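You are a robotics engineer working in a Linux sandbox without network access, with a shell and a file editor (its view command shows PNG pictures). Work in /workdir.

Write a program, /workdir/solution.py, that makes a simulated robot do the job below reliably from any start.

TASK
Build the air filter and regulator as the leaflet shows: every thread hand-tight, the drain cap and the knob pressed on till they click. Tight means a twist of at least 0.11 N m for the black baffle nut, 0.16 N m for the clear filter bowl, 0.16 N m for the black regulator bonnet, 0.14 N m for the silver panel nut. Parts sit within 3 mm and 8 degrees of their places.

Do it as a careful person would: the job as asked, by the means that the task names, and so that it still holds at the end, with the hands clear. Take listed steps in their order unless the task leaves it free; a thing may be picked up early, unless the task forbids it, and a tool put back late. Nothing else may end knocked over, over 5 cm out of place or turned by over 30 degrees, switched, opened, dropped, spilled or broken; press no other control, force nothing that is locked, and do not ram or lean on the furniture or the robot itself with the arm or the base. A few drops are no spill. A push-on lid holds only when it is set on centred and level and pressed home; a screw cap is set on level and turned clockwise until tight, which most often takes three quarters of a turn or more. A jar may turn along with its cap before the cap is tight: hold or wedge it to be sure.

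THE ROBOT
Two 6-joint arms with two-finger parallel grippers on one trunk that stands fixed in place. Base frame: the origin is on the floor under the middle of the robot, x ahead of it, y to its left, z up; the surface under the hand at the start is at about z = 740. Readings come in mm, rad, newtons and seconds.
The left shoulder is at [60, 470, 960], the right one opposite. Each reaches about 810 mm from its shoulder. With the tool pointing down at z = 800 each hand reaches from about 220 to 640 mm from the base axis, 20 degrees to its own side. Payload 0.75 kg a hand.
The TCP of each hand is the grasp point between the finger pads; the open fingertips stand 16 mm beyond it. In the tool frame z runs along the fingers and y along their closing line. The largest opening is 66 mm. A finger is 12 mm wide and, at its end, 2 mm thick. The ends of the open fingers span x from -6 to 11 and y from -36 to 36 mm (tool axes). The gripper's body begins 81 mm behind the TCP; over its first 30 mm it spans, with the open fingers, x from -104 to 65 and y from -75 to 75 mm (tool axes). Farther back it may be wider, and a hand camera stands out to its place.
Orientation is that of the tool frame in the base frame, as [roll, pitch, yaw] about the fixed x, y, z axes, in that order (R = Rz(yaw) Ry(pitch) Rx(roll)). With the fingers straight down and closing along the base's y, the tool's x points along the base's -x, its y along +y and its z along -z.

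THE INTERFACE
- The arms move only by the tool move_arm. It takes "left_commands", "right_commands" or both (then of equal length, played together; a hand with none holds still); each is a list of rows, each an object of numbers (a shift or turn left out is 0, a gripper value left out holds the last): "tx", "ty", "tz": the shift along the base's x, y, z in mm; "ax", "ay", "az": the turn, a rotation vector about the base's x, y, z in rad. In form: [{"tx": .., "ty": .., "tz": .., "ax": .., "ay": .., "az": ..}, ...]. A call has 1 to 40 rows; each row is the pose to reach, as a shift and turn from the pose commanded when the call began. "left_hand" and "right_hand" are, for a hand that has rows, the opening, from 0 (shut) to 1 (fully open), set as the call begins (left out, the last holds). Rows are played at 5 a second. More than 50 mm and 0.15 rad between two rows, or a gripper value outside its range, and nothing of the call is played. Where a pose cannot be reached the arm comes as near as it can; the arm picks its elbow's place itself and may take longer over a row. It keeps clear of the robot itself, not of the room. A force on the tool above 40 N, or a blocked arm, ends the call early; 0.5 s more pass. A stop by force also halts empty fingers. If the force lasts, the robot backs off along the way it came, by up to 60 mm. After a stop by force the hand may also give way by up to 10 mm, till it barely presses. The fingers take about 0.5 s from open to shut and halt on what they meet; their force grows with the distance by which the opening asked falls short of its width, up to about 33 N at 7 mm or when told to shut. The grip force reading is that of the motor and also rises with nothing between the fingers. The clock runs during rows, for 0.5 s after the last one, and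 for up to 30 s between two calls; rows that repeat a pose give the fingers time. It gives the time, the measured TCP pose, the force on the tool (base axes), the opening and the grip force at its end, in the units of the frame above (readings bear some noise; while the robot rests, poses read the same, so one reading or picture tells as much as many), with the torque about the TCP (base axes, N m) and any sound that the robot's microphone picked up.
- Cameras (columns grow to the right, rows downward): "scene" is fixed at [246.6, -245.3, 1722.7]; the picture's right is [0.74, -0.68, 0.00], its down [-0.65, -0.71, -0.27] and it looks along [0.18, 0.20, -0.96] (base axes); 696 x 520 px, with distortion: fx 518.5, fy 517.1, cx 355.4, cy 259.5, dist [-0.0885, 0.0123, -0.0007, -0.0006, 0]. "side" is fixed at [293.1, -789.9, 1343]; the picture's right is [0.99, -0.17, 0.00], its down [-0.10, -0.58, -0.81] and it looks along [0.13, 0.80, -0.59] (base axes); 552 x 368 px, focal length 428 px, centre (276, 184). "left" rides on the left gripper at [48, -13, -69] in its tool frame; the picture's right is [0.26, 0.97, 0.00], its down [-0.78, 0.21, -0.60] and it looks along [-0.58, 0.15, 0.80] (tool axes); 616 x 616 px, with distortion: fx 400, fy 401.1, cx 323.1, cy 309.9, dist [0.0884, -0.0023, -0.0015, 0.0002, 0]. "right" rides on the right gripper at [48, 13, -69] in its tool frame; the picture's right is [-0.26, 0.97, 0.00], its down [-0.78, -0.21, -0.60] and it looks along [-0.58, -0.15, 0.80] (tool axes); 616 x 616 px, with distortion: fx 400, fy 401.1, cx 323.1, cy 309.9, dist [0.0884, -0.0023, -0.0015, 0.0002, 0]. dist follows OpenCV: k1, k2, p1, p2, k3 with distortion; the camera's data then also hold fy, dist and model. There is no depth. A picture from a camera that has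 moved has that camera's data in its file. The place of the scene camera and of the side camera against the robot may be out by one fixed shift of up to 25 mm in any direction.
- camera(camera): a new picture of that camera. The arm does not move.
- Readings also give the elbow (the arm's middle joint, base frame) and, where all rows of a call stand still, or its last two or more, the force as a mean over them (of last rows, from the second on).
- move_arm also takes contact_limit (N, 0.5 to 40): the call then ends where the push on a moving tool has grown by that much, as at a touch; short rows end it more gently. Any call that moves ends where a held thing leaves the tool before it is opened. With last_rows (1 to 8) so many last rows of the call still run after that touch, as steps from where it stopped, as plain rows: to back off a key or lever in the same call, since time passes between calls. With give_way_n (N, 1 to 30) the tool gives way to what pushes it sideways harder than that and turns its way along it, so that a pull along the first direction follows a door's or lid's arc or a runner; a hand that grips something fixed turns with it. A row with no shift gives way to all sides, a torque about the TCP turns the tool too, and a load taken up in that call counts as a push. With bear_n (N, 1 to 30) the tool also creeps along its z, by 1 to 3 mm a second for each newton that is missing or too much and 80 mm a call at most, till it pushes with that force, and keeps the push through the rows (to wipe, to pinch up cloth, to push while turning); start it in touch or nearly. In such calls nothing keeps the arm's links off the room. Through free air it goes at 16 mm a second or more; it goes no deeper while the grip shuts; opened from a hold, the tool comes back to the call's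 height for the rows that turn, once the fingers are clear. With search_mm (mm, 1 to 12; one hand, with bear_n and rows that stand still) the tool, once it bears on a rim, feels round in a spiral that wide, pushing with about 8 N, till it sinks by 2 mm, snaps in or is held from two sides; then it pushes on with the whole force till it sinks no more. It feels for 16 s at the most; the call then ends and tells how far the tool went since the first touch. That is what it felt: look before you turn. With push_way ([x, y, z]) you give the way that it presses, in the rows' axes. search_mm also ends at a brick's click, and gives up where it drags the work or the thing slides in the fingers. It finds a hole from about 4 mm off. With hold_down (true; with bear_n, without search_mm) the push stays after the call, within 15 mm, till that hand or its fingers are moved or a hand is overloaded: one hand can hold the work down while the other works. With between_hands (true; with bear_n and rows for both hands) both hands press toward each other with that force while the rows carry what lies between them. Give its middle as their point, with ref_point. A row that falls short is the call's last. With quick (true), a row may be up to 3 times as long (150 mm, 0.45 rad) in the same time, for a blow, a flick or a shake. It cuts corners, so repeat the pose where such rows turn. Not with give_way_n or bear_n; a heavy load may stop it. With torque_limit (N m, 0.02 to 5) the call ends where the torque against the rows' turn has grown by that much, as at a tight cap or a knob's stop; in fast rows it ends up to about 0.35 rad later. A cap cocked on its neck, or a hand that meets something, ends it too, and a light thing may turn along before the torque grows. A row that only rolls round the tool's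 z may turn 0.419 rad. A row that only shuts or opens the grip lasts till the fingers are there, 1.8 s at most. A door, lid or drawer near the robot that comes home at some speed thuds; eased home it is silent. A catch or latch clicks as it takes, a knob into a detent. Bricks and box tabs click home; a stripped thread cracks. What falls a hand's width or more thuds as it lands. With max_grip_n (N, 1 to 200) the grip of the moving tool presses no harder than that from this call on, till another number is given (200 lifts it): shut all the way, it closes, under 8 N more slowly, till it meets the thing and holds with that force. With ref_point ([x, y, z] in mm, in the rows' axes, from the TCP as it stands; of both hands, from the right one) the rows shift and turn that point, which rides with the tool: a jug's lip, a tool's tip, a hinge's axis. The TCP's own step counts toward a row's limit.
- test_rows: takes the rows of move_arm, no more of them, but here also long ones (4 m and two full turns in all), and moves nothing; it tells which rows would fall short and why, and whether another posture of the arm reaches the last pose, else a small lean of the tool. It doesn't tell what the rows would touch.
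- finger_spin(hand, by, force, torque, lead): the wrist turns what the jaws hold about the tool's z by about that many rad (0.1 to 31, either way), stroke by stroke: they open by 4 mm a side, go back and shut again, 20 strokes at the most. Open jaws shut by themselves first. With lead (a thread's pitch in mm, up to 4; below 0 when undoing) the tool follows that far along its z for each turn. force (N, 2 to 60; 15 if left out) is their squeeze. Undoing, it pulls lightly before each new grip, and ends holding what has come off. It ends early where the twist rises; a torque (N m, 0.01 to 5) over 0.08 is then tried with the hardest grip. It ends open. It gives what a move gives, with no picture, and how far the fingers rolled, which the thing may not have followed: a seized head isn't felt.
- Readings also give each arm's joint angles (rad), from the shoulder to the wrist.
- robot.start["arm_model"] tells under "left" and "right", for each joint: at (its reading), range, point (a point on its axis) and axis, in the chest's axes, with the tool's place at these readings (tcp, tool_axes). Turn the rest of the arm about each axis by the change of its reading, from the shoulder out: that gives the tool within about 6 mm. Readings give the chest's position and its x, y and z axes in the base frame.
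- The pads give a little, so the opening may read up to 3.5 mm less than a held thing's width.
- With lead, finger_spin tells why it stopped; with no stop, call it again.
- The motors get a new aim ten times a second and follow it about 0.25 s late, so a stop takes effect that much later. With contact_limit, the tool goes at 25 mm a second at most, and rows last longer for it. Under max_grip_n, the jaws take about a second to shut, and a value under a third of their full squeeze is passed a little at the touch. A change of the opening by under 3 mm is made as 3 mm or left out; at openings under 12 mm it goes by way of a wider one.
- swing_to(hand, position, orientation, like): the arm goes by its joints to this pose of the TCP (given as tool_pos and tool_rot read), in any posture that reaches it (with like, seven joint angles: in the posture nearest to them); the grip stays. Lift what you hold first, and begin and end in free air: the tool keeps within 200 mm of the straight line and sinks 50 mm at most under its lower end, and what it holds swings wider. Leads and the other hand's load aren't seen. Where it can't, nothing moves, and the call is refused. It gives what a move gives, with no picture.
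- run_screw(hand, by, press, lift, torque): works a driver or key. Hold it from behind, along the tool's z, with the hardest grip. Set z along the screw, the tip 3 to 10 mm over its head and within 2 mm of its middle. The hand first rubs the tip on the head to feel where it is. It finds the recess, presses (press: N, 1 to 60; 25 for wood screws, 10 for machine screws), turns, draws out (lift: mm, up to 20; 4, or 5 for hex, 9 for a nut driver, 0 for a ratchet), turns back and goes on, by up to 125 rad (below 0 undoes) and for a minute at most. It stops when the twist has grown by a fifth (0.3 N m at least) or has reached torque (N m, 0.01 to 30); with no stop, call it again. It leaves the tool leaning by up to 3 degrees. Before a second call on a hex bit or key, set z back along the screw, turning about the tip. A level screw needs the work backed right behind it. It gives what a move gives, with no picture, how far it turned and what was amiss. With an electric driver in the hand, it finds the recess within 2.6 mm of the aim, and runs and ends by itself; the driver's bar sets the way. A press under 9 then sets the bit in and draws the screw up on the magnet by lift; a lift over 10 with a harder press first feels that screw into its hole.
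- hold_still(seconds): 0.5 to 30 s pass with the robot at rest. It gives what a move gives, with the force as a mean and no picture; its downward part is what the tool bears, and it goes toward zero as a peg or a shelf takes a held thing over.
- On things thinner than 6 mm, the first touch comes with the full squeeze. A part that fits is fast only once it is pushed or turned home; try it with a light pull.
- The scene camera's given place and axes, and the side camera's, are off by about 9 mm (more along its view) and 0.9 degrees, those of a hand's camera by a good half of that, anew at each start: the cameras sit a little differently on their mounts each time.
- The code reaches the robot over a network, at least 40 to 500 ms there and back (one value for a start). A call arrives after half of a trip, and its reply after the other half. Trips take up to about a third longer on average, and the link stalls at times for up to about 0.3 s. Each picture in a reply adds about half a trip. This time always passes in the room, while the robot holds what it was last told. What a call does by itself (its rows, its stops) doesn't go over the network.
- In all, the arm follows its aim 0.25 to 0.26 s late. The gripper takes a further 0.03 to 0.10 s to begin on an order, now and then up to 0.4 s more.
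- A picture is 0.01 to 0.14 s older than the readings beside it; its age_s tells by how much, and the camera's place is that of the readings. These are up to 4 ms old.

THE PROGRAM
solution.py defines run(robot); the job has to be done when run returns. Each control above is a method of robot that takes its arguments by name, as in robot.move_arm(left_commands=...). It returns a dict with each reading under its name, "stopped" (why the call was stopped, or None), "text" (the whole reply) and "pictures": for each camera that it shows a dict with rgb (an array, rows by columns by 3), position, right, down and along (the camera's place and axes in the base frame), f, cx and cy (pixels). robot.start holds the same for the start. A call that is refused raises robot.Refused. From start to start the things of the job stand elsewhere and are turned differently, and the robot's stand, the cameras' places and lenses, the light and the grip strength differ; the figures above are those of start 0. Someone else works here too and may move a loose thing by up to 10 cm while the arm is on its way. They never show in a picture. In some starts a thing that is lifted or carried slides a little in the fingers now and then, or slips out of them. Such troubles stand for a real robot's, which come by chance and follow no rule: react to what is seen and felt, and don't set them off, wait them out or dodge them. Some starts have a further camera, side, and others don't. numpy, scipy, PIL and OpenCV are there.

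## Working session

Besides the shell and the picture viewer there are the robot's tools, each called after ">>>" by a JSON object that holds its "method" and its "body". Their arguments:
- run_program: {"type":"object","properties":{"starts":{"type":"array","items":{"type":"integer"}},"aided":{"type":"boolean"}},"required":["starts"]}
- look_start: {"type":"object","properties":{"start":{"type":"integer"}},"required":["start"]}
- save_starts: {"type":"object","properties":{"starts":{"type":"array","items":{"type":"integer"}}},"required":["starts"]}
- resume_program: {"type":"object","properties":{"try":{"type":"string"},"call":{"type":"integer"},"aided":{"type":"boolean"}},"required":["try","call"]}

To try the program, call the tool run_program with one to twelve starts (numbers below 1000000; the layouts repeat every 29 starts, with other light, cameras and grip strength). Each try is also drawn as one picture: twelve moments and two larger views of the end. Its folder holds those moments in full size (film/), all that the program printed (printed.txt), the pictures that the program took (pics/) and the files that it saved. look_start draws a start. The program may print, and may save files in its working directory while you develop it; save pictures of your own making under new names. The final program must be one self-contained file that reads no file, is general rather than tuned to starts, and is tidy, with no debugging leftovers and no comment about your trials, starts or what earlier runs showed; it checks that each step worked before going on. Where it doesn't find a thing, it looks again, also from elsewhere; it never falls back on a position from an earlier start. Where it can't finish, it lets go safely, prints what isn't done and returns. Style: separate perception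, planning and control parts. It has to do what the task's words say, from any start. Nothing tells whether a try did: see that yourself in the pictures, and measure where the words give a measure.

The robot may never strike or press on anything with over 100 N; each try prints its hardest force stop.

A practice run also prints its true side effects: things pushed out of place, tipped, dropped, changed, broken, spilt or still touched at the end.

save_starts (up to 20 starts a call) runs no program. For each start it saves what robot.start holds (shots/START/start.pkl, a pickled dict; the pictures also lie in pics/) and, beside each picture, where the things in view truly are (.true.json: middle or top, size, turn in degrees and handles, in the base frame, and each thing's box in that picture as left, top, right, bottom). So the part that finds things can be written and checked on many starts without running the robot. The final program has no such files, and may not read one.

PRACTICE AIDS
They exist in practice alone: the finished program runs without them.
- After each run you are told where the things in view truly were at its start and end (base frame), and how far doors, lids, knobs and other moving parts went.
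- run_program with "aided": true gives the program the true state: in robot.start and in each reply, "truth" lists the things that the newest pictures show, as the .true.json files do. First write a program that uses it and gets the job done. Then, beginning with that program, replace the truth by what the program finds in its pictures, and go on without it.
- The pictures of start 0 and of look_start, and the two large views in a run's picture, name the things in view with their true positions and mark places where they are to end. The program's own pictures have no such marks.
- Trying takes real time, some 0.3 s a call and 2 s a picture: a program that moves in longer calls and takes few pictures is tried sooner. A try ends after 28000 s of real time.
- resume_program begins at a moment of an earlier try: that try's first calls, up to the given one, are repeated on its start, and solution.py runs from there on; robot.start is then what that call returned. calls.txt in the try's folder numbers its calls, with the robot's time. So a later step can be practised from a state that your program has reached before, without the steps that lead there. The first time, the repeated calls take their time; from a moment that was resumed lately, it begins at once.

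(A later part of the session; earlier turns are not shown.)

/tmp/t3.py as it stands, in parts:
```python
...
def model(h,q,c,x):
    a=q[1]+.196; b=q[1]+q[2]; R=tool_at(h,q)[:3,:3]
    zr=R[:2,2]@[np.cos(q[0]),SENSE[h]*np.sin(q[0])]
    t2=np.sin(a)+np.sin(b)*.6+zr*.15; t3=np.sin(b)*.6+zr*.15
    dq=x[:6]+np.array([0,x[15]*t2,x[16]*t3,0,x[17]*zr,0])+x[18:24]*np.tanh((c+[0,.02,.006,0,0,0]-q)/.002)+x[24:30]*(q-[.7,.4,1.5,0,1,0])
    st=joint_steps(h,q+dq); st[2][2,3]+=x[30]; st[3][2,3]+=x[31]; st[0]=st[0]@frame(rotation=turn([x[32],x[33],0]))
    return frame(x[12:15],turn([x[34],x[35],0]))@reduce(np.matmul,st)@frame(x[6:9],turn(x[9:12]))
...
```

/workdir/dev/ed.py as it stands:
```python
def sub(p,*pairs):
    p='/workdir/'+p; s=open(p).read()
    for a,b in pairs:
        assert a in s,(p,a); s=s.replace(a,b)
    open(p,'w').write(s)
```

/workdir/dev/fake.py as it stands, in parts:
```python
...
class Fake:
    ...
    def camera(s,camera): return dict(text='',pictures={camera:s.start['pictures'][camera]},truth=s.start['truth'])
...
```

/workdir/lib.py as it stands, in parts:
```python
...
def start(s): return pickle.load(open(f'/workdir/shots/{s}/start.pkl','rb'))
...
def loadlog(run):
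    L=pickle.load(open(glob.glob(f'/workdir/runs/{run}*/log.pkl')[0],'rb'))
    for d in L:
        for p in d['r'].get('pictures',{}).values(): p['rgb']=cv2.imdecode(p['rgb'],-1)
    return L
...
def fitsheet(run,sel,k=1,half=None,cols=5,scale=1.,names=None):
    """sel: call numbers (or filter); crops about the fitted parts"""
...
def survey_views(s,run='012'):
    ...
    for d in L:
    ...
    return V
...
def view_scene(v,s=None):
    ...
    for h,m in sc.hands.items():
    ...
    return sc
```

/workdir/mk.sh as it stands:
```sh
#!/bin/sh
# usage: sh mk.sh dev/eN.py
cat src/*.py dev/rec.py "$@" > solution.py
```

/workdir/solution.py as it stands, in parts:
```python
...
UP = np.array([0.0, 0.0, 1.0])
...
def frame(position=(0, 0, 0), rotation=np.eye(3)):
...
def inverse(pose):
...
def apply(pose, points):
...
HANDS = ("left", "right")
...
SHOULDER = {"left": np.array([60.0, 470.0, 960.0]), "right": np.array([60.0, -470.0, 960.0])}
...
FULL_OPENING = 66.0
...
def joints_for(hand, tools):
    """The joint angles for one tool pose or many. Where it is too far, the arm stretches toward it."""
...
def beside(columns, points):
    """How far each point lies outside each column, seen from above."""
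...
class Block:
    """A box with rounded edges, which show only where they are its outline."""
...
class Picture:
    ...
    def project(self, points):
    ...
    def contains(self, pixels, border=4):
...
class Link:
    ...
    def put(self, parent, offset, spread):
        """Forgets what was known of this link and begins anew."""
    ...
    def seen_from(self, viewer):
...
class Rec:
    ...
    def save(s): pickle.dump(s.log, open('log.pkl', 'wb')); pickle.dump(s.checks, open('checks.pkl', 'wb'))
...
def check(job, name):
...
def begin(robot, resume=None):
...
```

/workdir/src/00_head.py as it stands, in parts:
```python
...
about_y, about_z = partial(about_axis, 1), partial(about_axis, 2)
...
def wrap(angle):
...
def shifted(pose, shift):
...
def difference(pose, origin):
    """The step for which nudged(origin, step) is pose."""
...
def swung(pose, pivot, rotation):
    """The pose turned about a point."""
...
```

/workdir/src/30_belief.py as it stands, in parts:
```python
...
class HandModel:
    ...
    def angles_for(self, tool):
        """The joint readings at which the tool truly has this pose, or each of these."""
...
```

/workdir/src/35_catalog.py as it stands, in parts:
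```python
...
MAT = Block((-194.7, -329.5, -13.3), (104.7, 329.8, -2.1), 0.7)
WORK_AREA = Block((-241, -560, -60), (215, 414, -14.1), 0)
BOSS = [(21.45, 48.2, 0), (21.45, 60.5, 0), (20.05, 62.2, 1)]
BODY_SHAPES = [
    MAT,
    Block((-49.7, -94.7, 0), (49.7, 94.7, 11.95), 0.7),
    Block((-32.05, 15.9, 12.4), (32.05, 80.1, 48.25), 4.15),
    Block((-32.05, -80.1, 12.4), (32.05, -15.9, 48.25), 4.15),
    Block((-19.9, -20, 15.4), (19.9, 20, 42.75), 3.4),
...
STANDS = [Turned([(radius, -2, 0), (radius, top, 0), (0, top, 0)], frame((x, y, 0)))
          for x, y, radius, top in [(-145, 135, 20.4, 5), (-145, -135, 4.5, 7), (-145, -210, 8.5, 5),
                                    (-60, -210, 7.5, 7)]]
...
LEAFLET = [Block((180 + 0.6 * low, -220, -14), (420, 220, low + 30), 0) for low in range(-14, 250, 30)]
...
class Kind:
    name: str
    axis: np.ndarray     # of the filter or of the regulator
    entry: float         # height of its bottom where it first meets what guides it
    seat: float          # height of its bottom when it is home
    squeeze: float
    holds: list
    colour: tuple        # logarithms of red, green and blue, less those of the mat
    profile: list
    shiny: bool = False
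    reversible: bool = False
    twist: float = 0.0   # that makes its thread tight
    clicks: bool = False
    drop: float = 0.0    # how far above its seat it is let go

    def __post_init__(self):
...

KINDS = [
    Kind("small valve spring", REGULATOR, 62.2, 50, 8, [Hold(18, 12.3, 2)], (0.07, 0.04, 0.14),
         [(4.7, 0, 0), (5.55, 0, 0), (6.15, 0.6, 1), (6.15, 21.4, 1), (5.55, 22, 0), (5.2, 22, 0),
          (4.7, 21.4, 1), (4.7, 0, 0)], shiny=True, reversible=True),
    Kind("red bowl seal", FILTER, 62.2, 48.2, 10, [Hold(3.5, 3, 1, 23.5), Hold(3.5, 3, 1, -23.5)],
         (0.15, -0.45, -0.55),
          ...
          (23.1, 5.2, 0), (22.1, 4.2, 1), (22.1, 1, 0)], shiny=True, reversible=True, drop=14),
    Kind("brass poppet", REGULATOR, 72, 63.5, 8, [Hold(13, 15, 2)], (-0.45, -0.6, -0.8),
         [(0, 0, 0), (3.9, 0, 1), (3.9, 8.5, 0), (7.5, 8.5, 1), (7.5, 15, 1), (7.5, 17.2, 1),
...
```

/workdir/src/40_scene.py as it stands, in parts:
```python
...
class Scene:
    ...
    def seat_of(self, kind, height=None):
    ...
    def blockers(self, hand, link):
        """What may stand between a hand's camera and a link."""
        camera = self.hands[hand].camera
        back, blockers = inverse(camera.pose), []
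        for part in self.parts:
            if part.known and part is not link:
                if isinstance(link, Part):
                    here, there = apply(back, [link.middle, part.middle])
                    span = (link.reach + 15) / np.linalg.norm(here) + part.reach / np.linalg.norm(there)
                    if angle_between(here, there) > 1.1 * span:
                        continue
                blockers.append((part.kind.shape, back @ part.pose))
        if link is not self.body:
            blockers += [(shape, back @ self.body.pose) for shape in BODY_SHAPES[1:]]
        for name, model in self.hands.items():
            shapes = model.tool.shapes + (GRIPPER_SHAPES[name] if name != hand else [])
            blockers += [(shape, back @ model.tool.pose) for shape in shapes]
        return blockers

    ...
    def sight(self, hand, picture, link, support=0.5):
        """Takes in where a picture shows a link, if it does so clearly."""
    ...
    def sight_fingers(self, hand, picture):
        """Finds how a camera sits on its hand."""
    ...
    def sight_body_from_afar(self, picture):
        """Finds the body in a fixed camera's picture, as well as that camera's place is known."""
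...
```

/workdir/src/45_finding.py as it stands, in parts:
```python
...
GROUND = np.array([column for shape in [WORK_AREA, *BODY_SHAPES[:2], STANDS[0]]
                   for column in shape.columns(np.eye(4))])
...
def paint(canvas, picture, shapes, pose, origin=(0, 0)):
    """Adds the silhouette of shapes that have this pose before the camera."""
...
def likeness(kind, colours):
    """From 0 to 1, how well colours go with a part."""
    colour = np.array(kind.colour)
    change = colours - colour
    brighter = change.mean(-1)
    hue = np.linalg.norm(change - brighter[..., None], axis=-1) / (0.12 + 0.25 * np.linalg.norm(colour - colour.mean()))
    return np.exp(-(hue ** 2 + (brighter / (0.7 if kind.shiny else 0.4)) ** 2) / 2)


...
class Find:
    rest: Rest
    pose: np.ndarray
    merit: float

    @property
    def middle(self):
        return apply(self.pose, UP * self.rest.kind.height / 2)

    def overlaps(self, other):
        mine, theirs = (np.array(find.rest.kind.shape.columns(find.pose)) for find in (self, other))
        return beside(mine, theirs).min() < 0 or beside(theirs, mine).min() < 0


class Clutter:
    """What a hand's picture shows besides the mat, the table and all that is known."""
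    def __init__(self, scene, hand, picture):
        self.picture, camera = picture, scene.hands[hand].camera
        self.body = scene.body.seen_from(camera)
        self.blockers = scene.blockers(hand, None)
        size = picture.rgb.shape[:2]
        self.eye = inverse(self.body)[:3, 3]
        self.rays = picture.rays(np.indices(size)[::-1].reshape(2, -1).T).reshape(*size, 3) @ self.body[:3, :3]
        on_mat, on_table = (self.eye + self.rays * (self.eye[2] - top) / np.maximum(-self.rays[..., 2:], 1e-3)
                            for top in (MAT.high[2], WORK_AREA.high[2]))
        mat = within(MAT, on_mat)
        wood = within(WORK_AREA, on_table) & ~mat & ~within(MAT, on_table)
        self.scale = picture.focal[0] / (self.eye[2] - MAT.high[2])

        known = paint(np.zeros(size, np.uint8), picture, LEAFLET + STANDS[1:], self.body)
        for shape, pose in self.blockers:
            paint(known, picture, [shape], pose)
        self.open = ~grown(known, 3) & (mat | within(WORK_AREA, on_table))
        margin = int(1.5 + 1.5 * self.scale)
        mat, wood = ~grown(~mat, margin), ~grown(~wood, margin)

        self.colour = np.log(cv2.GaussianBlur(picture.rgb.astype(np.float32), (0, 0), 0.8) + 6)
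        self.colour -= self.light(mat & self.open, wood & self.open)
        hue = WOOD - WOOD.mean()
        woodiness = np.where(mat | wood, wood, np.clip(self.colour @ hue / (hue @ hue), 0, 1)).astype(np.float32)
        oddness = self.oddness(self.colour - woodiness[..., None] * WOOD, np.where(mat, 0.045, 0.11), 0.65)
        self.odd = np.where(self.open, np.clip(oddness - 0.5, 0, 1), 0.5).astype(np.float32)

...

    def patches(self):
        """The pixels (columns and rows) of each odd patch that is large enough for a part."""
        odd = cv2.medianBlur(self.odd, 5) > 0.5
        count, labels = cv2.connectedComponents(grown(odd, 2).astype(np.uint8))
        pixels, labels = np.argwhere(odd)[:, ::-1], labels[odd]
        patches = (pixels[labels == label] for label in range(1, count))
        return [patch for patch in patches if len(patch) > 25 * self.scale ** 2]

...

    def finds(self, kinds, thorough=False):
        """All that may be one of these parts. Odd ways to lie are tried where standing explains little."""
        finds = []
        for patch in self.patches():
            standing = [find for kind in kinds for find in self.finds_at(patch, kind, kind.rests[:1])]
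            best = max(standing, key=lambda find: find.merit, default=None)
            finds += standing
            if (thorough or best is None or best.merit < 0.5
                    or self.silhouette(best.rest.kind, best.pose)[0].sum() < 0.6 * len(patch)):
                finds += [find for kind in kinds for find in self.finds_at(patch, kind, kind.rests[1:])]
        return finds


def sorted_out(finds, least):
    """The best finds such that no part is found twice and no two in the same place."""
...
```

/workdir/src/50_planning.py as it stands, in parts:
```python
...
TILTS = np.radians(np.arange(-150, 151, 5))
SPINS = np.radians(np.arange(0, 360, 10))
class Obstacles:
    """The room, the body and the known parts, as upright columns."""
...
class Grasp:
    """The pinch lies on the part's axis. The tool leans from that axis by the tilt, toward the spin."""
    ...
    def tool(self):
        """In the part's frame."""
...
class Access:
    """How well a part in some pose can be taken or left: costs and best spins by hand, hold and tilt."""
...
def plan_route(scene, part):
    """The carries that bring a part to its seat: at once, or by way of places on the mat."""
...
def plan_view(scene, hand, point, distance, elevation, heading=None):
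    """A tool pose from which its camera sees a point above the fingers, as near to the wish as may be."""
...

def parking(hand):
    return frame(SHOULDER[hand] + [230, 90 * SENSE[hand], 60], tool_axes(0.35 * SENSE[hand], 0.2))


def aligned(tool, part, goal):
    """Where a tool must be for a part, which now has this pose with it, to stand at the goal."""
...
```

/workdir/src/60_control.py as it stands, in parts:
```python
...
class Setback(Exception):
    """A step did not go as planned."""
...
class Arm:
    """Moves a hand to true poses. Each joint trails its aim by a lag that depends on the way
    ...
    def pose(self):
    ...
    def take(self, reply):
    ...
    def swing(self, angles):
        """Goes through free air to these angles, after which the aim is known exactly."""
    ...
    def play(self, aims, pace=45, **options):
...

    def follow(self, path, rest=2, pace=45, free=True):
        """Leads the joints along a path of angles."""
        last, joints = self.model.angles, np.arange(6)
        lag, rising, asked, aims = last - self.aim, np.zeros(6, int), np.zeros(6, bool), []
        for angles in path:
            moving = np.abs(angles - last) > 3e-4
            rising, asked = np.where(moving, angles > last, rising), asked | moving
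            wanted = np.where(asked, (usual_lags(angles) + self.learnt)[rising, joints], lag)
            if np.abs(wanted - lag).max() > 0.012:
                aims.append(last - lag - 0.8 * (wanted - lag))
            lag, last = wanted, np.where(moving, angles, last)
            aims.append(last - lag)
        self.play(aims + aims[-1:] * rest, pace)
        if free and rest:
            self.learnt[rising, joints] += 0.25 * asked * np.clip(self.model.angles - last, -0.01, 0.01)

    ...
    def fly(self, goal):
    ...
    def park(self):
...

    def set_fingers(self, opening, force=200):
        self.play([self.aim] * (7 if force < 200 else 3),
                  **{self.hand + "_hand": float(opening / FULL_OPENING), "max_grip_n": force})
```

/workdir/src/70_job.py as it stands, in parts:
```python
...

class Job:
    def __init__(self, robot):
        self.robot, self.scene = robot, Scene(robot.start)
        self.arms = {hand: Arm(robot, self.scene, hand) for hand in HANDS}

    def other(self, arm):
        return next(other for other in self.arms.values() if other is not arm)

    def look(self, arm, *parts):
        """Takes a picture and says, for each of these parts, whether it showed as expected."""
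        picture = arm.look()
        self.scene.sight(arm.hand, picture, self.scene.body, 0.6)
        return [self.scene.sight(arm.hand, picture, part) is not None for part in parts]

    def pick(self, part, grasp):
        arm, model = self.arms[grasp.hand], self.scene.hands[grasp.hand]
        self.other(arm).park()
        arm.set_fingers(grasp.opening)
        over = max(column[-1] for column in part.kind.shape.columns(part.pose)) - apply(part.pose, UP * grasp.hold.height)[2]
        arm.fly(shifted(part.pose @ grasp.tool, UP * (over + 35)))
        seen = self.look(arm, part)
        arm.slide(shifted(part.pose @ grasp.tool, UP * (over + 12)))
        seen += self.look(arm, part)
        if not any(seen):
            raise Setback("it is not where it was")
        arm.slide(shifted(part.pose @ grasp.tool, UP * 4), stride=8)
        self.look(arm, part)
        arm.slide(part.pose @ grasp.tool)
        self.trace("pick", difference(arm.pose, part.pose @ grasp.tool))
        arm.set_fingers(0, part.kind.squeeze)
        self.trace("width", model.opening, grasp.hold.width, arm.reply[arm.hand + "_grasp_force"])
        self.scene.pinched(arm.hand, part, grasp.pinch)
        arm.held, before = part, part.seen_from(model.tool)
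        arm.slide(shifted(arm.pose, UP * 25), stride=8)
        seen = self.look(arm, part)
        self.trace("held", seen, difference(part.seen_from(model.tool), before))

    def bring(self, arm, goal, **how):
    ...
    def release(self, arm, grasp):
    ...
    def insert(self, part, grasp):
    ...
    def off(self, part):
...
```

View /workdir/v/a.png

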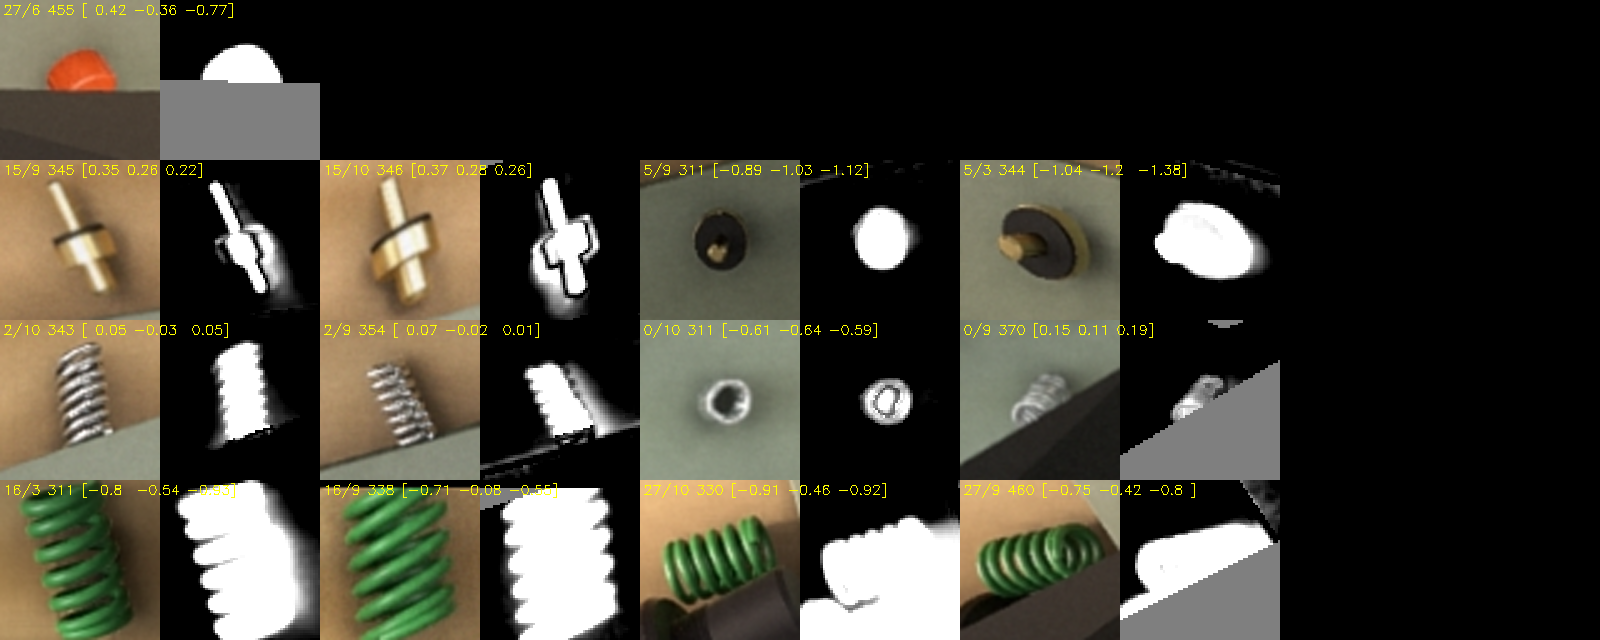

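```bash
cd /workdir && python3 - <<'EOF'
exec(open('dev/ed.py').read())
import re
s=open('src/35_catalog.py').read()
s=s.replace("    colour: tuple        # logarithms","    colours: list        # logarithms")
s=s.replace("(-0.45, -0.6, -0.8)","(-0.7, -0.8, -0.9), (0.15, 0, -0.15)")
a=s.index('KINDS = [')
k=s[a:]
k=re.sub(r'(\],\s+)(\(-?[\d.]+, -?[\d.]+, -?[\d.]+\)(?:, \(0.15, 0, -0.15\))?),\n',r'\1[\2],\n',k)
open('src/35_catalog.py','w').write(s[:a]+k)
sub('src/45_finding.py',('''    colour = np.array(kind.colour)
    change = colours - colour
    brighter = change.mean(-1)
    hue = np.linalg.norm(change - brighter[..., None], axis=-1) / (0.12 + 0.25 * np.linalg.norm(colour - colour.mean()))
    return np.exp(-(hue ** 2 + (brighter / (0.7 if kind.shiny else 0.4)) ** 2) / 2)
''','''    own = np.array(kind.colours)
    change = colours[..., None, :] - own
    hue = change.std(-1) / (0.07 + 0.25 * own.std(-1))
    return np.exp(-(hue ** 2 + (change.mean(-1) / (0.7 if kind.shiny else 0.4)) ** 2) / 2).max(-1)
'''),
("""        self.blockers = scene.blockers(hand, None)
""","""        self.blockers = scene.blockers(hand, None)
"""),
("""        for shape, pose in self.blockers:
            paint(known, picture, [shape], pose)
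""","""        for shape, pose in self.blockers:
            paint(known, picture, [] if shape is MAT_CORE else [shape], pose)
"""),
('''    def patches(self):''','''    def shows(self, points, radius):
        """Whether each of these places is in clear and near view, with so much room round it."""
        points = apply(self.body, points)
        pixels = np.rint(self.picture.project(points)).astype(int)
        inside = self.picture.contains(pixels) & (points[:, 2] > 0) & (np.linalg.norm(points, axis=1) < 430)
        room = cv2.distanceTransform(np.pad(~self.hidden, 1).astype(np.uint8), cv2.DIST_L2, 3)
        pixels[~inside] = 0
        return inside & (room[pixels[:, 1], pixels[:, 0]] * points[:, 2] > radius * self.picture.focal[0])

    def patches(self):'''),
("""        known = paint(np.zeros(size, np.uint8), picture, LEAFLET + STANDS[1:], self.body)
""","""        model = scene.hands[hand]
        self.hidden = paint(np.zeros(size, np.uint8), picture, model.tool.shapes, model.tool.seen_from(camera)) > 0
        known = paint(np.zeros(size, np.uint8), picture, LEAFLET + STANDS[1:], self.body)
"""),
("""    merit: float

    @property
    def middle(self):
        return apply(self.pose, UP * self.rest.kind.height / 2)
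""","""    merit: float
    close: bool = False

    @property
    def middle(self):
        return apply(self.pose, UP * self.rest.kind.height / 2)
"""))
sub('src/35_catalog.py',("WORK_AREA =","MAT_CORE = Block(MAT.low + 2, MAT.high - 2, 0)\nWORK_AREA ="))
sub('src/40_scene.py',("for shape in BODY_SHAPES[1:]]","for shape in [MAT_CORE] + BODY_SHAPES[1:]]"))
EOF
grep -n "Kind(" -A1 src/35_catalog.py | cut -c1-150 | head -40
cat > src/65_search.py <<'EOF'


# =====================================================================================
# Control: looking for things
# =====================================================================================

class Crew:
    """Both arms, and the looking that they do."""

    SURE, LIKELY, POSSIBLE = 0.45, 0.22, 0.1

    def __init__(self, robot):
        self.robot, self.scene = robot, Scene(robot.start)
        self.arms = {hand: Arm(robot, self.scene, hand) for hand in HANDS}

    def other(self, arm):
        return next(other for other in self.arms.values() if other is not arm)

    def look(self, arm, *parts):
        """Takes a picture and says, for each of these parts, whether it showed as expected."""
        picture = arm.look()
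        self.scene.sight(arm.hand, picture, self.scene.body, 0.6)
        return [self.scene.sight(arm.hand, picture, part) is not None for part in parts]

    def wake(self):
        """Finds how the cameras sit on the hands, where the body is, and how true the arms are."""
        scene = self.scene
        for hand, arm in self.arms.items():
            mounted = scene.sight_fingers(hand, Picture(self.robot.start["pictures"][hand]))
            arm.swing(joints_for(hand, parking(hand)))
            if not mounted:
                scene.sight_fingers(hand, arm.look())
        if not any(scene.sight_body_from_afar(Picture(self.robot.camera(camera="scene")["pictures"]["scene"]))
                   for _ in range(3)):
            raise Setback("the body is nowhere to be seen")
        for hand, arm in self.arms.items():
            self.other(arm).park()
            for distance, elevation, heading in ((330, 1.0, None), (250, 0.6, 0)):
                arm.fly(plan_view(scene, hand, apply(scene.body.pose, 50 * UP), distance, elevation, heading))
                self.look(arm)

    def view(self, spot, distance, elevation):
        """What a camera sees of a spot in the body's frame."""
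        point = apply(self.scene.body.pose, spot)
        arm = min(self.arms.values(), key=lambda arm: np.linalg.norm(point - SHOULDER[arm.hand]))
        self.other(arm).park()
        arm.set_fingers(FULL_OPENING)
        arm.fly(plan_view(self.scene, arm.hand, point, distance, elevation))
        picture = arm.look()
        self.scene.sight(arm.hand, picture, self.scene.body, 0.6)
        return Clutter(self.scene, arm.hand, picture)

    def search(self, parts):
        """Looks for parts, first where they were, until each has shown well or no place is left."""
        scene, kinds = self.scene, [part.kind for part in parts]
        last = [apply(inverse(scene.body.pose), part.middle) for part in parts if part.known]
        for part in parts:
            part.known = False
        spots, finds, leads = search_spots(), [], list(last)
        for _ in range(20 + len(parts)):
            chosen = sorted_out(finds, self.POSSIBLE)
            doubtful = [find.middle for find in chosen if not find.close and (find.merit < self.SURE or last)]
            all_likely = sum(find.merit > self.LIKELY for find in chosen) == len(parts)
            if leads or doubtful and (all_likely or not len(spots)):
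                spot = leads.pop() if leads else doubtful[-1]
                clutter = self.view(spot, 175, 1.1)
                finds = [find for find in finds if np.linalg.norm(find.middle - spot) > 25]
                for find in clutter.finds(kinds, closely=spot):
                    find.close = np.linalg.norm(find.middle - spot) < 45
                    finds.append(find)
            elif len(spots) and not all_likely:
                spot = next_spot(spots, last)
                clutter = self.view(spot, 320, 1.35)
                finds += clutter.finds(kinds)
                spots = spots[~clutter.shows(spots, 20) & (np.linalg.norm(spots - spot, axis=1) > 50)]
            else:
                break
        for find in sorted_out(finds, self.POSSIBLE):
            part = parts[kinds.index(find.rest.kind)]
            part.lies(scene, find.pose, find.rest.spread)
EOF
python3 - <<'EOF'
exec(open('dev/ed.py').read())
sub('src/40_scene.py',("""    @property
    def middle(self):""","""    def lies(self, scene, pose, spread):
        \"\"\"It is found with this pose in the body's frame, give or take a spread in the body's axes.\"\"\"
        self.put(scene.body, pose, 0)
        axes = np.kron(np.eye(2), pose[:3, :3].T)
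        self.belief.covariance[self.slot, self.slot] = axes @ np.diag(np.square(spread)) @ axes.T
        self.known = True

    @property
    def middle(self):"""))
sub('src/45_finding.py',('''    def finds(self, kinds, thorough=False):
        """All that may be one of these parts. Odd ways to lie are tried where standing explains little."""
        finds = []
        for patch in self.patches():
''','''    def finds(self, kinds, closely=None):
        """All that may be one of these parts, or with closely all near that spot. Away from
        it, odd ways to lie are tried only where standing explains little."""
        finds, thorough = [], closely is not None
        for patch in self.patches():
            if thorough:
                spot = apply(self.body, closely)
                apart = np.linalg.norm(patch - self.picture.project(spot), axis=1).min()
                if apart * spot[2] > 25 * self.picture.focal[0]:
                    continue
'''))
sub('src/50_planning.py',("def parking(hand):",'''def search_spots():
    """Places in the body's frame that cover where a part may lie."""
    low, high = WORK_AREA.low + [20, 120, 0], WORK_AREA.high - [40, 20, 0]
    spots = np.array(list(product(*np.linspace(low[:2], high[:2], 21).T, [0])))
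    return spots[beside(GROUND[2:3], spots)[:, 0] > 5]


def next_spot(spots, last):
    """Where to look so as to see the most spots, above all those near where something last was."""
    def nearness(points, span):
        return np.exp(-(np.linalg.norm(spots[:, None] - points, axis=2) / span) ** 4)

    worth = 1 + (100 * nearness(np.array(last), 120).max(1) if last else 0.002 * (spots[:, 1] + 450))
    return spots[(worth @ nearness(spots, 150)).argmax()]


def parking(hand):'''))
sub('src/60_control.py',('''    def set_fingers(self, opening, force=200):
''','''    def set_fingers(self, opening, force=200):
        if abs(opening - self.model.opening) < 1 and self.held is None:
            return
'''))
s=open('src/70_job.py').read()
a=s.index("class Job:"); b=s.index("    def pick(self")
open('src/70_job.py','w').write(s[:a]+"class Job(Crew):\n"+s[b:])
EOF
cat > dev/e17.py <<'EOF'
RESUME=('025',6)
def run(robot):
    job=begin(robot,RESUME)
    try: go(job)
    except Setback as e: print(e)
    finally: job.robot.save()
def go(job):
    sc=job.scene
    for i,p in enumerate(job.scene.parts[:8]):
        if RESUME and i<RESUME[1]: continue
        check(job,i)
        job.search([p]); print(p.known,p.middle,p.pose[:3,2]*100)
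        r=plan_route(job.scene,p); t=r[0]
        print(p.kind.name,len(r),t.take.hand,np.degrees([t.take.tilt,t.take.spin,t.leave.spin]))
        job.pick(p,t.take)
        if i==7: check(job,'nut'); break
        job.insert(p,t.leave)
EOF
sh mk.sh dev/e17.py; python3 -c "import ast;ast.parse(open('/workdir/solution.py').read())"; python3 - <<'EOF'
from lib import *
print([k.colours for k in KINDS][:4]); s=search_spots(); print(len(s),next_spot(s,[]))
v=survey_views(2,'026')[10]; c=Clutter(view_scene(v),v['hand'],v['pic']); print(c.shows(s,20).sum(),[(f.rest.kind.name,round(f.merit,2)) for f in c.finds(KINDS[:1],closely=np.array([-206,-199,-8]))])
EOF
```

```text
78:    Kind("small valve spring", REGULATOR, 62.2, 50, 8, [Hold(18, 12.3, 2)], [(0.07, 0.04, 0.14)],
79-         [(4.7, 0, 0), (5.55, 0, 0), (6.15, 0.6, 1), (6.15, 21.4, 1), (5.55, 22, 0), (5.2, 22, 0),
--
81:    Kind("red bowl seal", FILTER, 62.2, 48.2, 10, [Hold(3.5, 3, 1, 23.5), Hold(3.5, 3, 1, -23.5)],
82-         [(0.15, -0.45, -0.55)],
--
85:    Kind("brass poppet", REGULATOR, 72, 63.5, 8, [Hold(13, 15, 2)], [(-0.7, -0.8, -0.9), (0.15, 0, -0.15)],
86-         [(0, 0, 0), (3.9, 0, 1), (3.9, 8.5, 0), (7.5, 8.5, 1), (7.5, 15, 1), (7.5, 17.2, 1),
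--
88:    Kind("white swirl vane", FILTER, 116.2, 62.2, 8, [Hold(6.5, 33, 2)], [(0.33, 0.27, 0.33)],
89-         [(3.65, 0, 0), (16.55, 0, 1), (16.55, 11.8, 1), (15.05, 11.8, 1), (8.9, 11.8, 1),
--
91:    Kind("white valve seat", REGULATOR, 93.5, 62.2, 8, [Hold(12, 28.2, 3)], [(0.41, 0.35, 0.43)],
92-         [(2.95, 0, 0), (14.1, 0, 1), (14.1, 22.1, 1), (13.2, 23, 1), (2.95, 23, 1), (2.95, 0, 0)]),
93:    Kind("bronze filter element", FILTER, 116.2, 74.2, 8, [Hold(17, 26, 4)], [(0.14, -0.17, -0.61)],
94-         [(3.6, 0, 0), (12, 0, 1), (13, 1, 1), (13, 31.2, 1), (12, 32.2, 1), (4.6, 32.2, 0),
--
96:    Kind("black diaphragm", REGULATOR, 93.5, 85.2, 8, [Hold(8.5, 13.8, 1.5)], [(-0.3, -0.39, -0.39)],
97-         [(0, 0, 0), (19.35, 0, 1), (19.35, 1.5, 1), (15, 1.5, 1), (15, 3, 1), (6.9, 3, 1),
--
99:    Kind("black baffle nut", FILTER, 116.2, 106.2, 15, [Hold(8.5, 22.1, 2)], [(-1.34, -1.42, -1.3)],
100-         [(3.3, 0, 0), (17.05, 0, 1), (17.05, 2.5, 1), (11.05, 2.5, 1), (11.05, 14.5, 1),
--
102:    Kind("green main spring", REGULATOR, 100, 89, 8, [Hold(20, 21.6, 4)], [(-0.87, -0.45, -0.77)],
103-         [(7.75, 0, 0), (9.8, 0, 0), (10.8, 1.2, 1), (10.8, 30.7, 1), (9.5, 32, 0), (8.75, 32, 0),
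--
105:    Kind("steel spring button", REGULATOR, 121, 115, 8, [Hold(11, 22.1, 1.5)], [(0.24, 0.18, 0.27)],
106-         [(0, 0, 0), (7, 0, 1), (7, 6.2, 0), (11.05, 6.2, 1), (11.05, 14.3, 1), (10.05, 15.3, 1),
--
108:    Kind("black regulator bonnet", REGULATOR, 130, 48.2, 25, [Hold(40, 51.2, 8), Hold(76, 30.4, 6)],
109-         [(-1.18, -1.27, -1.15)],
--
113:    Kind("clear filter bowl", FILTER, 121, 53, 15, [Hold(58, 50.2, 6)], [(-0.15, -0.09, 0.09)],
114-         [(0, 0, 0), (25.1, 0, 1), (25.1, 7.4, 1), (25.1, 70, 0), (22.7, 77.2, 0), (13.8, 83.8, 0),
--
116:    Kind("silver panel nut", REGULATOR, 137.2, 101, 15, [Hold(5.5, 46.4, 1)], [(0.2, 0.08, 0.1)],
117-         [(16.3, 0, 1), (23.2, 0, 1), (23.2, 8.8, 1), (22.35, 9.6, 1), (17.15, 9.6, 1),
--
119:    Kind("black bowl guard", FILTER, 135, 48.2, 10, [Hold(54, 56.8, 3)], [(-0.93, -0.93, -0.89)],
120-         [(25.85, 0, 1), (28.4, 0, 1), (28.4, 60, 1), (25.85, 60, 1), (25.85, 0, 0)], reversible=True),
[[(0.07, 0.04, 0.14)], [(0.15, -0.45, -0.55)], [(-0.7, -0.8, -0.9), (0.15, 0, -0.15)], [(0.33, 0.27, 0.33)]]
421 [-23.  268.9   0. ]
127 [('small valve spring', np.float64(0.21)), ('small valve spring', np.float64(0.15)), ('small valve spring', np.float64(0.2))]
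```

>>> {"method": "resume_program", "body": {"try": "025_start0", "call": 256, "aided": true}}

```text
start 0: the program ran to its end; ended at 432 s after 49 calls; force stops 0; side effects: fr baffle is still touched; picture: runs/027_start0/film.png
truly, at the start (base frame, mm): red bowl seal middle [345.0, 70.0, 761.0], turned -90.0 degrees; white swirl vane middle [345.0, 150.0, 758.0], turned -90.0 degrees; bronze filter element middle [345.0, 225.0, 768.0], turned -90.0 degrees; black bowl guard middle [465.0, 225.0, 782.0], turned -90.0 degrees; small valve spring middle [379.0, -295.0, 763.0], turned -123.0 degrees; brass poppet middle [414.0, -179.0, 767.0], turned 104.0 degrees; white valve seat middle [345.0, -350.0, 763.0], turned -90.0 degrees; black diaphragm middle [285.0, -377.0, 755.0], turned -58.0 degrees; green main spring middle [308.0, -112.0, 768.0], turned 42.0 degrees; steel spring button middle [562.0, -354.0, 759.0], turned 127.0 degrees; black baffle nut middle [423.0, 87.0, 759.0], turned -124.0 degrees; clear filter bowl middle [540.0, 140.0, 800.0], turned -90.0 degrees; orange drain cap middle [430.0, 145.0, 759.0], turned -90.0 degrees; black regulator bonnet middle [499.0, -386.0, 778.0], turned -69.0 degrees; silver panel nut middle [631.0, -289.0, 745.0], turned -159.0 degrees; blue adjusting knob middle [587.0, -120.0, 767.0], turned -140.0 degrees
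truly, at the end (base frame, mm): red bowl seal middle [490.0, -18.0, 804.0], turned -108.0 degrees; white swirl vane middle [490.0, -16.0, 822.0], turned -140.0 degrees; bronze filter element middle [490.0, -17.0, 844.0], turned -158.0 degrees; black bowl guard middle [465.0, 225.0, 782.0], turned -90.0 degrees; small valve spring middle [490.0, -112.0, 815.0], turned -120.0 degrees; brass poppet middle [489.0, -111.0, 832.0], turned 102.0 degrees; white valve seat middle [489.0, -110.0, 827.0], turned -48.0 degrees; black diaphragm middle [489.0, -110.0, 846.0], turned 168.0 degrees; green main spring middle [308.0, -112.0, 768.0], turned 42.0 degrees; steel spring button middle [562.0, -354.0, 759.0], turned 127.0 degrees; black baffle nut middle [422.0, 88.0, 782.0], turned -125.0 degrees; clear filter bowl middle [540.0, 140.0, 800.0], turned -90.0 degrees; orange drain cap middle [430.0, 145.0, 759.0], turned -90.0 degrees; black regulator bonnet middle [504.0, -385.0, 778.0], turned 14.0 degrees; silver panel nut middle [631.0, -289.0, 745.0], turned -159.0 degrees; blue adjusting knob middle [587.0, -120.0, 767.0], turned -140.0 degrees
resumed [np.float64(0.2), np.float64(0.3)]
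CHECK 6 256
True [ 284.5 -377.8  756.9] [-46.9  -0.1  88.3]
black diaphragm 1 right [25.  0. 40.]
  268 pick [ 0.   1.  -0.2  0.   0.3  0.2]
  269 width 10.9 13.8 8.4
  271 held [False] [ 0. -0.  0.  0. -0.  0.]
  280 at 9 [False, True] [  0.2  -1.1 101.6   0.4  -0.3]
  283 at 3 [False, True] [ 0.4 -0.4 96.5  0.2 -0.1]
  284 down 89.5 [ 0.7 -0.  89.2  0.2 -0. ] [1.9, 1.6, 4.5]
  285 down 82.2 [ 1.2  0.4 86.5 -0.1 -0.4] [2.0, 0.6, 7.9]
  287 end [ 1.2  0.3 86.5 -0.1 -0.4]
  291 left [True, True] [-1.2  3.  85.6 -0.   0. ]
CHECK 7 291
True [423.   86.4 759. ] [ -0.   -0.1 100. ]
black baffle nut 1 left [ 30. 340. 310.]
  302 pick [-0.  -0.3 -0.2 -0.   0.2  0.1]
  303 width 21.8 22.1 12.7
  305 held [True] [-0.2  0.1 -0.   0.  -0.7 -0. ]
CHECK nut 305
```

```bash
cd /workdir && python3 - <<'EOF'
from lib import *
fitsheet('027',lambda d:d['n']<292 and any('diaph' in f['name'] for f in d['fits']),k=2,half=90,cols=5)
EOF
```

```text
(no output)
```

View /workdir/v/a.png

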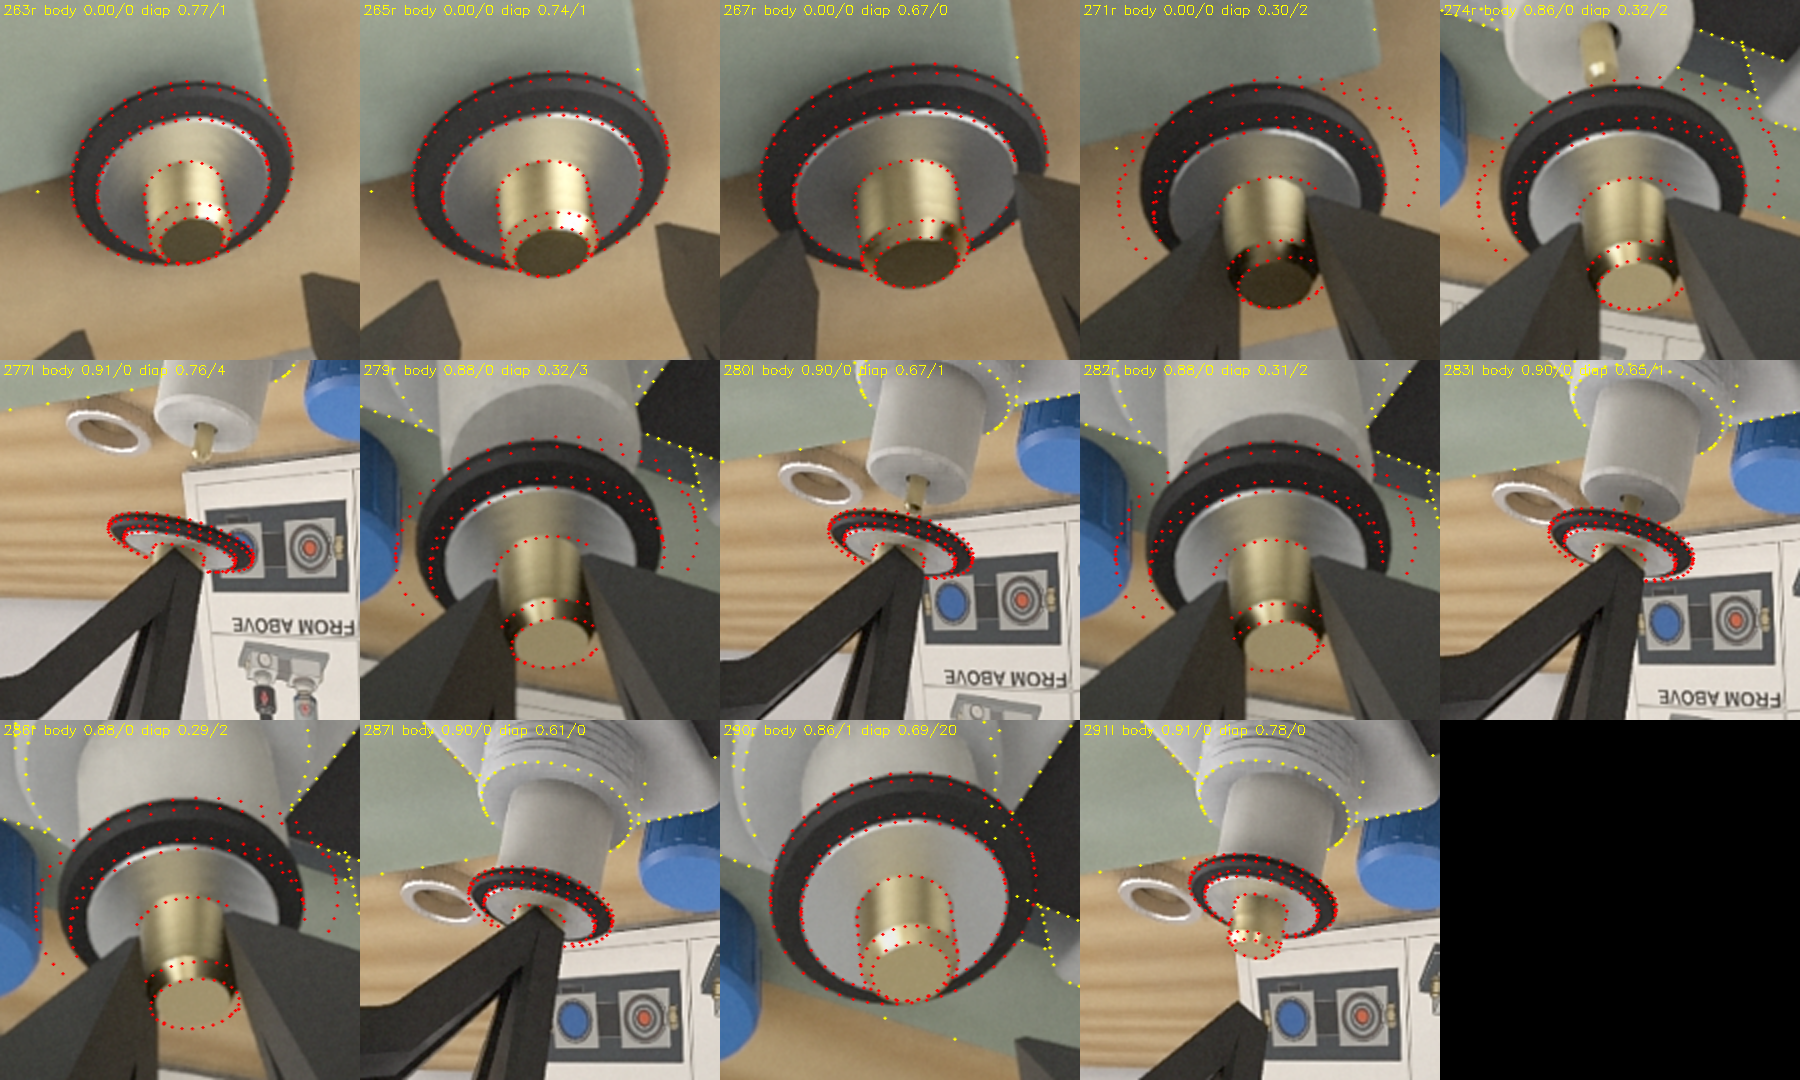

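```bash
cd /workdir
python3 - <<'EOF'
exec(open('dev/ed.py').read())
sub('src/60_control.py',("def follow(self, path, rest=2, pace=45, free=True):","def follow(self, path, rest=2, pace=45, free=True, **options):"),("self.play(aims + aims[-1:] * rest, pace)","self.play(aims + aims[-1:] * rest, pace, **options)"))
EOF
cat > dev/e18.py <<'EOF'
RESUME=('027','nut')
def run(robot):
    job=begin(robot,RESUME)
    try: go(job)
    except Setback as e: print(e)
    finally: job.robot.save()
def tz(job,name):
    T={t['name']:t for t in job.robot.camera(camera='scene')['truth']}; t=T.get(name); return t and (t['centre'],t['yaw'],t['tilt'])
def go(job):
    sc=job.scene; p=sc.parts[7]; arm=job.arms['left']; helper=job.other(arm); kind=p.kind
    acc=Access(sc,Obstacles(sc,p),kind,sc.seat_of(kind),lift=25,tilts=(-.01,.9))
    for i,t in enumerate(TILTS):
        ok=np.isfinite(acc.costs[0,0,i])
        if ok.any() and round(np.degrees(t))%10==0: print(round(np.degrees(t)),[int(round(x)) for x in np.degrees(wrap(SPINS[acc.costs[0,0,i]<3.5]))])
    g=Grasp('left',kind.holds[0],np.radians(30),np.radians(-5))
    hover=sc.seat_of(kind,kind.entry+22); tool=hover@g.tool
    arm.fly(aligned(tool, tool @ p.seen_from(arm.model.tool), hover)); job.look(arm,p)
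    helper.set_fingers(66); helper.fly(plan_view(sc,helper.hand,sc.seat_of(kind,kind.entry)[:3,3],260,0.35,np.radians(75))); job.look(helper,p)
    for above in (9,3):
        job.bring(arm,sc.seat_of(kind,kind.entry+above)); job.trace(above,job.look(arm,p)+job.look(helper,p),job.off(p))
    for h in (113,110,107):
        job.bring(arm,sc.seat_of(kind,h),stride=2,free=False); job.trace(h,job.look(arm,p)+job.look(helper,p),job.off(p),arm.reply['left_ft_force'],tz(job,kind.name))
        if job.off(p)[2]>h+1.5: break
    check(job,'on')
    axis=sc.seat_of(kind)[:3,3]
    for k in range(5):
        start=shifted(arm.pose,-2*UP); path=np.array([swung(start,axis,about_z(-a)) for a in np.radians([5,10,15,20])])
        arm.follow(arm.model.angles_for(path),free=False,torque_limit=0.3)
        job.trace(k,job.look(arm,p)+job.look(helper,p),job.off(p),arm.reply['left_ft_force'],np.array(arm.reply['left_wrist_torque'])*100,tz(job,kind.name))
    check(job,'turned')
EOF
sh mk.sh dev/e18.py
```

```text
(no output)
```

>>> {"method": "resume_program", "body": {"try": "027_start0", "call": 305, "aided": true}}

```text
start 0: the program ran to its end; ended at 465 s after 37 calls; force stops 0; side effects: fr baffle is still touched; picture: runs/028_start0/film.png
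truly, at the start (base frame, mm): red bowl seal middle [345.0, 70.0, 761.0], turned -90.0 degrees; white swirl vane middle [345.0, 150.0, 758.0], turned -90.0 degrees; bronze filter element middle [345.0, 225.0, 768.0], turned -90.0 degrees; black bowl guard middle [465.0, 225.0, 782.0], turned -90.0 degrees; small valve spring middle [379.0, -295.0, 763.0], turned -123.0 degrees; brass poppet middle [414.0, -179.0, 767.0], turned 104.0 degrees; white valve seat middle [345.0, -350.0, 763.0], turned -90.0 degrees; black diaphragm middle [285.0, -377.0, 755.0], turned -58.0 degrees; green main spring middle [308.0, -112.0, 768.0], turned 42.0 degrees; steel spring button middle [562.0, -354.0, 759.0], turned 127.0 degrees; black baffle nut middle [423.0, 87.0, 759.0], turned -124.0 degrees; clear filter bowl middle [540.0, 140.0, 800.0], turned -90.0 degrees; orange drain cap middle [430.0, 145.0, 759.0], turned -90.0 degrees; black regulator bonnet middle [499.0, -386.0, 778.0], turned -69.0 degrees; silver panel nut middle [631.0, -289.0, 745.0], turned -159.0 degrees; blue adjusting knob middle [587.0, -120.0, 767.0], turned -140.0 degrees
truly, at the end (base frame, mm): red bowl seal middle [489.0, -17.0, 805.0], turned -108.0 degrees; white swirl vane middle [490.0, -16.0, 822.0], turned -140.0 degrees; bronze filter element middle [490.0, -17.0, 844.0], turned -158.0 degrees; black bowl guard middle [465.0, 225.0, 782.0], turned -90.0 degrees; white valve seat middle [489.0, -110.0, 828.0], turned -48.0 degrees; black diaphragm middle [488.0, -110.0, 847.0], turned 168.0 degrees; green main spring middle [308.0, -112.0, 768.0], turned 42.0 degrees; steel spring button middle [562.0, -354.0, 759.0], turned 127.0 degrees; black baffle nut middle [489.0, -17.0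, 873.0], turned 150.0 degrees; clear filter bowl middle [540.0, 140.0, 800.0], turned -90.0 degrees; orange drain cap middle [430.0, 145.0, 759.0], turned -90.0 degrees; black regulator bonnet middle [504.0, -385.0, 778.0], turned 14.0 degrees; silver panel nut middle [631.0, -289.0, 745.0], turned -159.0 degrees; blue adjusting knob middle [587.0, -120.0, 767.0], turned -140.0 degrees; filter regulator body middle [490.0, -65.0, 811.0], turned -90.0 degrees; filter parts board middle [445.0, -65.0, 751.0], turned -90.0 degrees
resumed [np.float64(0.1), np.float64(0.2)]
20 [-60, -50, -40]
30 [-90, -80, -70, -60, -50, -40, -30, -20, -10]
40 [0, -100, -90, -80, -70, -60, -50, -40, -30, -20, -10]
50 [0, 10, -110, -100, -90, -80, -70, -60, -40, -30, -20, -10]
  315 9 [True, True] [  1.1   0.6 125.2  -0.2   0.4]
  318 3 [True, True] [  1.1   0.7 119.1   0.1  -0.1]
  322 113 [True, True] [  0.6   1.1 114.8  -0.3  -0.1] [8.1, -10.0, -1.2] ([490.0, -16.0, 876.0], -109.0, 0)
CHECK on 322
  326 0 [True, True] [  0.3  -0.  111.9  -0.3  -0. ] [12.9, -18.2, 0.4] [30. 11.  4.] ([490.0, -17.0, 873.0], -130.0, 0)
  330 1 [True, True] [  0.1  -0.  112.   -0.4   0. ] [11.9, -13.2, 1.1] [32. 10. -3.] ([490.0, -17.0, 873.0], -151.0, 0)
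  334 2 [True, True] [  0.1  -0.1 112.   -0.7   0.1] [-12.3, 11.3, -0.1] [-13. -17.   9.] ([490.0, -17.0, 873.0], -171.0, 0)
  338 3 [True, True] [  0.1  -0.2 112.   -0.7   0.4] [-11.7, 9.9, 0.8] [-8. -6.  7.] ([490.0, -17.0, 873.0], 169.0, 0)
  342 4 [True, True] [ -0.5   0.1 112.2  -1.4   1.4] [-11.1, 5.7, -3.3] [-22. -19.  21.] ([489.0, -17.0, 873.0], 150.0, 0)
CHECK turned 342
```

```bash
cd /workdir && cat > dev/e19.py <<'EOF'
RESUME=('028','turned')
def run(robot):
    job=begin(robot,RESUME)
    try: go(job)
    except Setback as e: print(e)
    finally: job.robot.save()
def tz(job,name):
    T={t['name']:t for t in job.robot.camera(camera='scene')['truth']}; t=T.get(name); return t and (t['centre'][2],t['yaw'],t['tilt'])
def go(job):
    sc=job.scene; p=sc.parts[7]; arm=job.arms['left']; helper=job.other(arm); kind=p.kind
    g=lambda spin:Grasp('left',kind.holds[0],np.radians(35),np.radians(spin))
    job.release(arm,g(0)); z=112
    for k in range(10):
        path=lambda spins,z:arm.model.angles_for(np.array([sc.seat_of(kind,z)@g(s).tool for s in spins]))
        arm.set_fingers(32); arm.follow(path(np.linspace(-90,-10,11),z+.5))
        p.put(sc.body,frame(kind.axis+UP*z),(.3,.3,1.5,.01,.01,0)); s=job.look(arm,p)+job.look(helper,p); z=job.off(p)[2]
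        job.trace(k,s,job.off(p),tz(job,kind.name),difference(arm.pose,sc.seat_of(kind,z)@g(-10).tool)[:3])
        arm.set_fingers(0,15)
        try: arm.follow(path(np.linspace(-10,-90,17),z-2),free=False,torque_limit=0.2)
        except Setback as e: print('stop',e); check(job,'stop'); break
    job.trace(tz(job,kind.name))
    check(job,'turned')
EOF
sh mk.sh dev/e19.py
```

```text
(no output)
```

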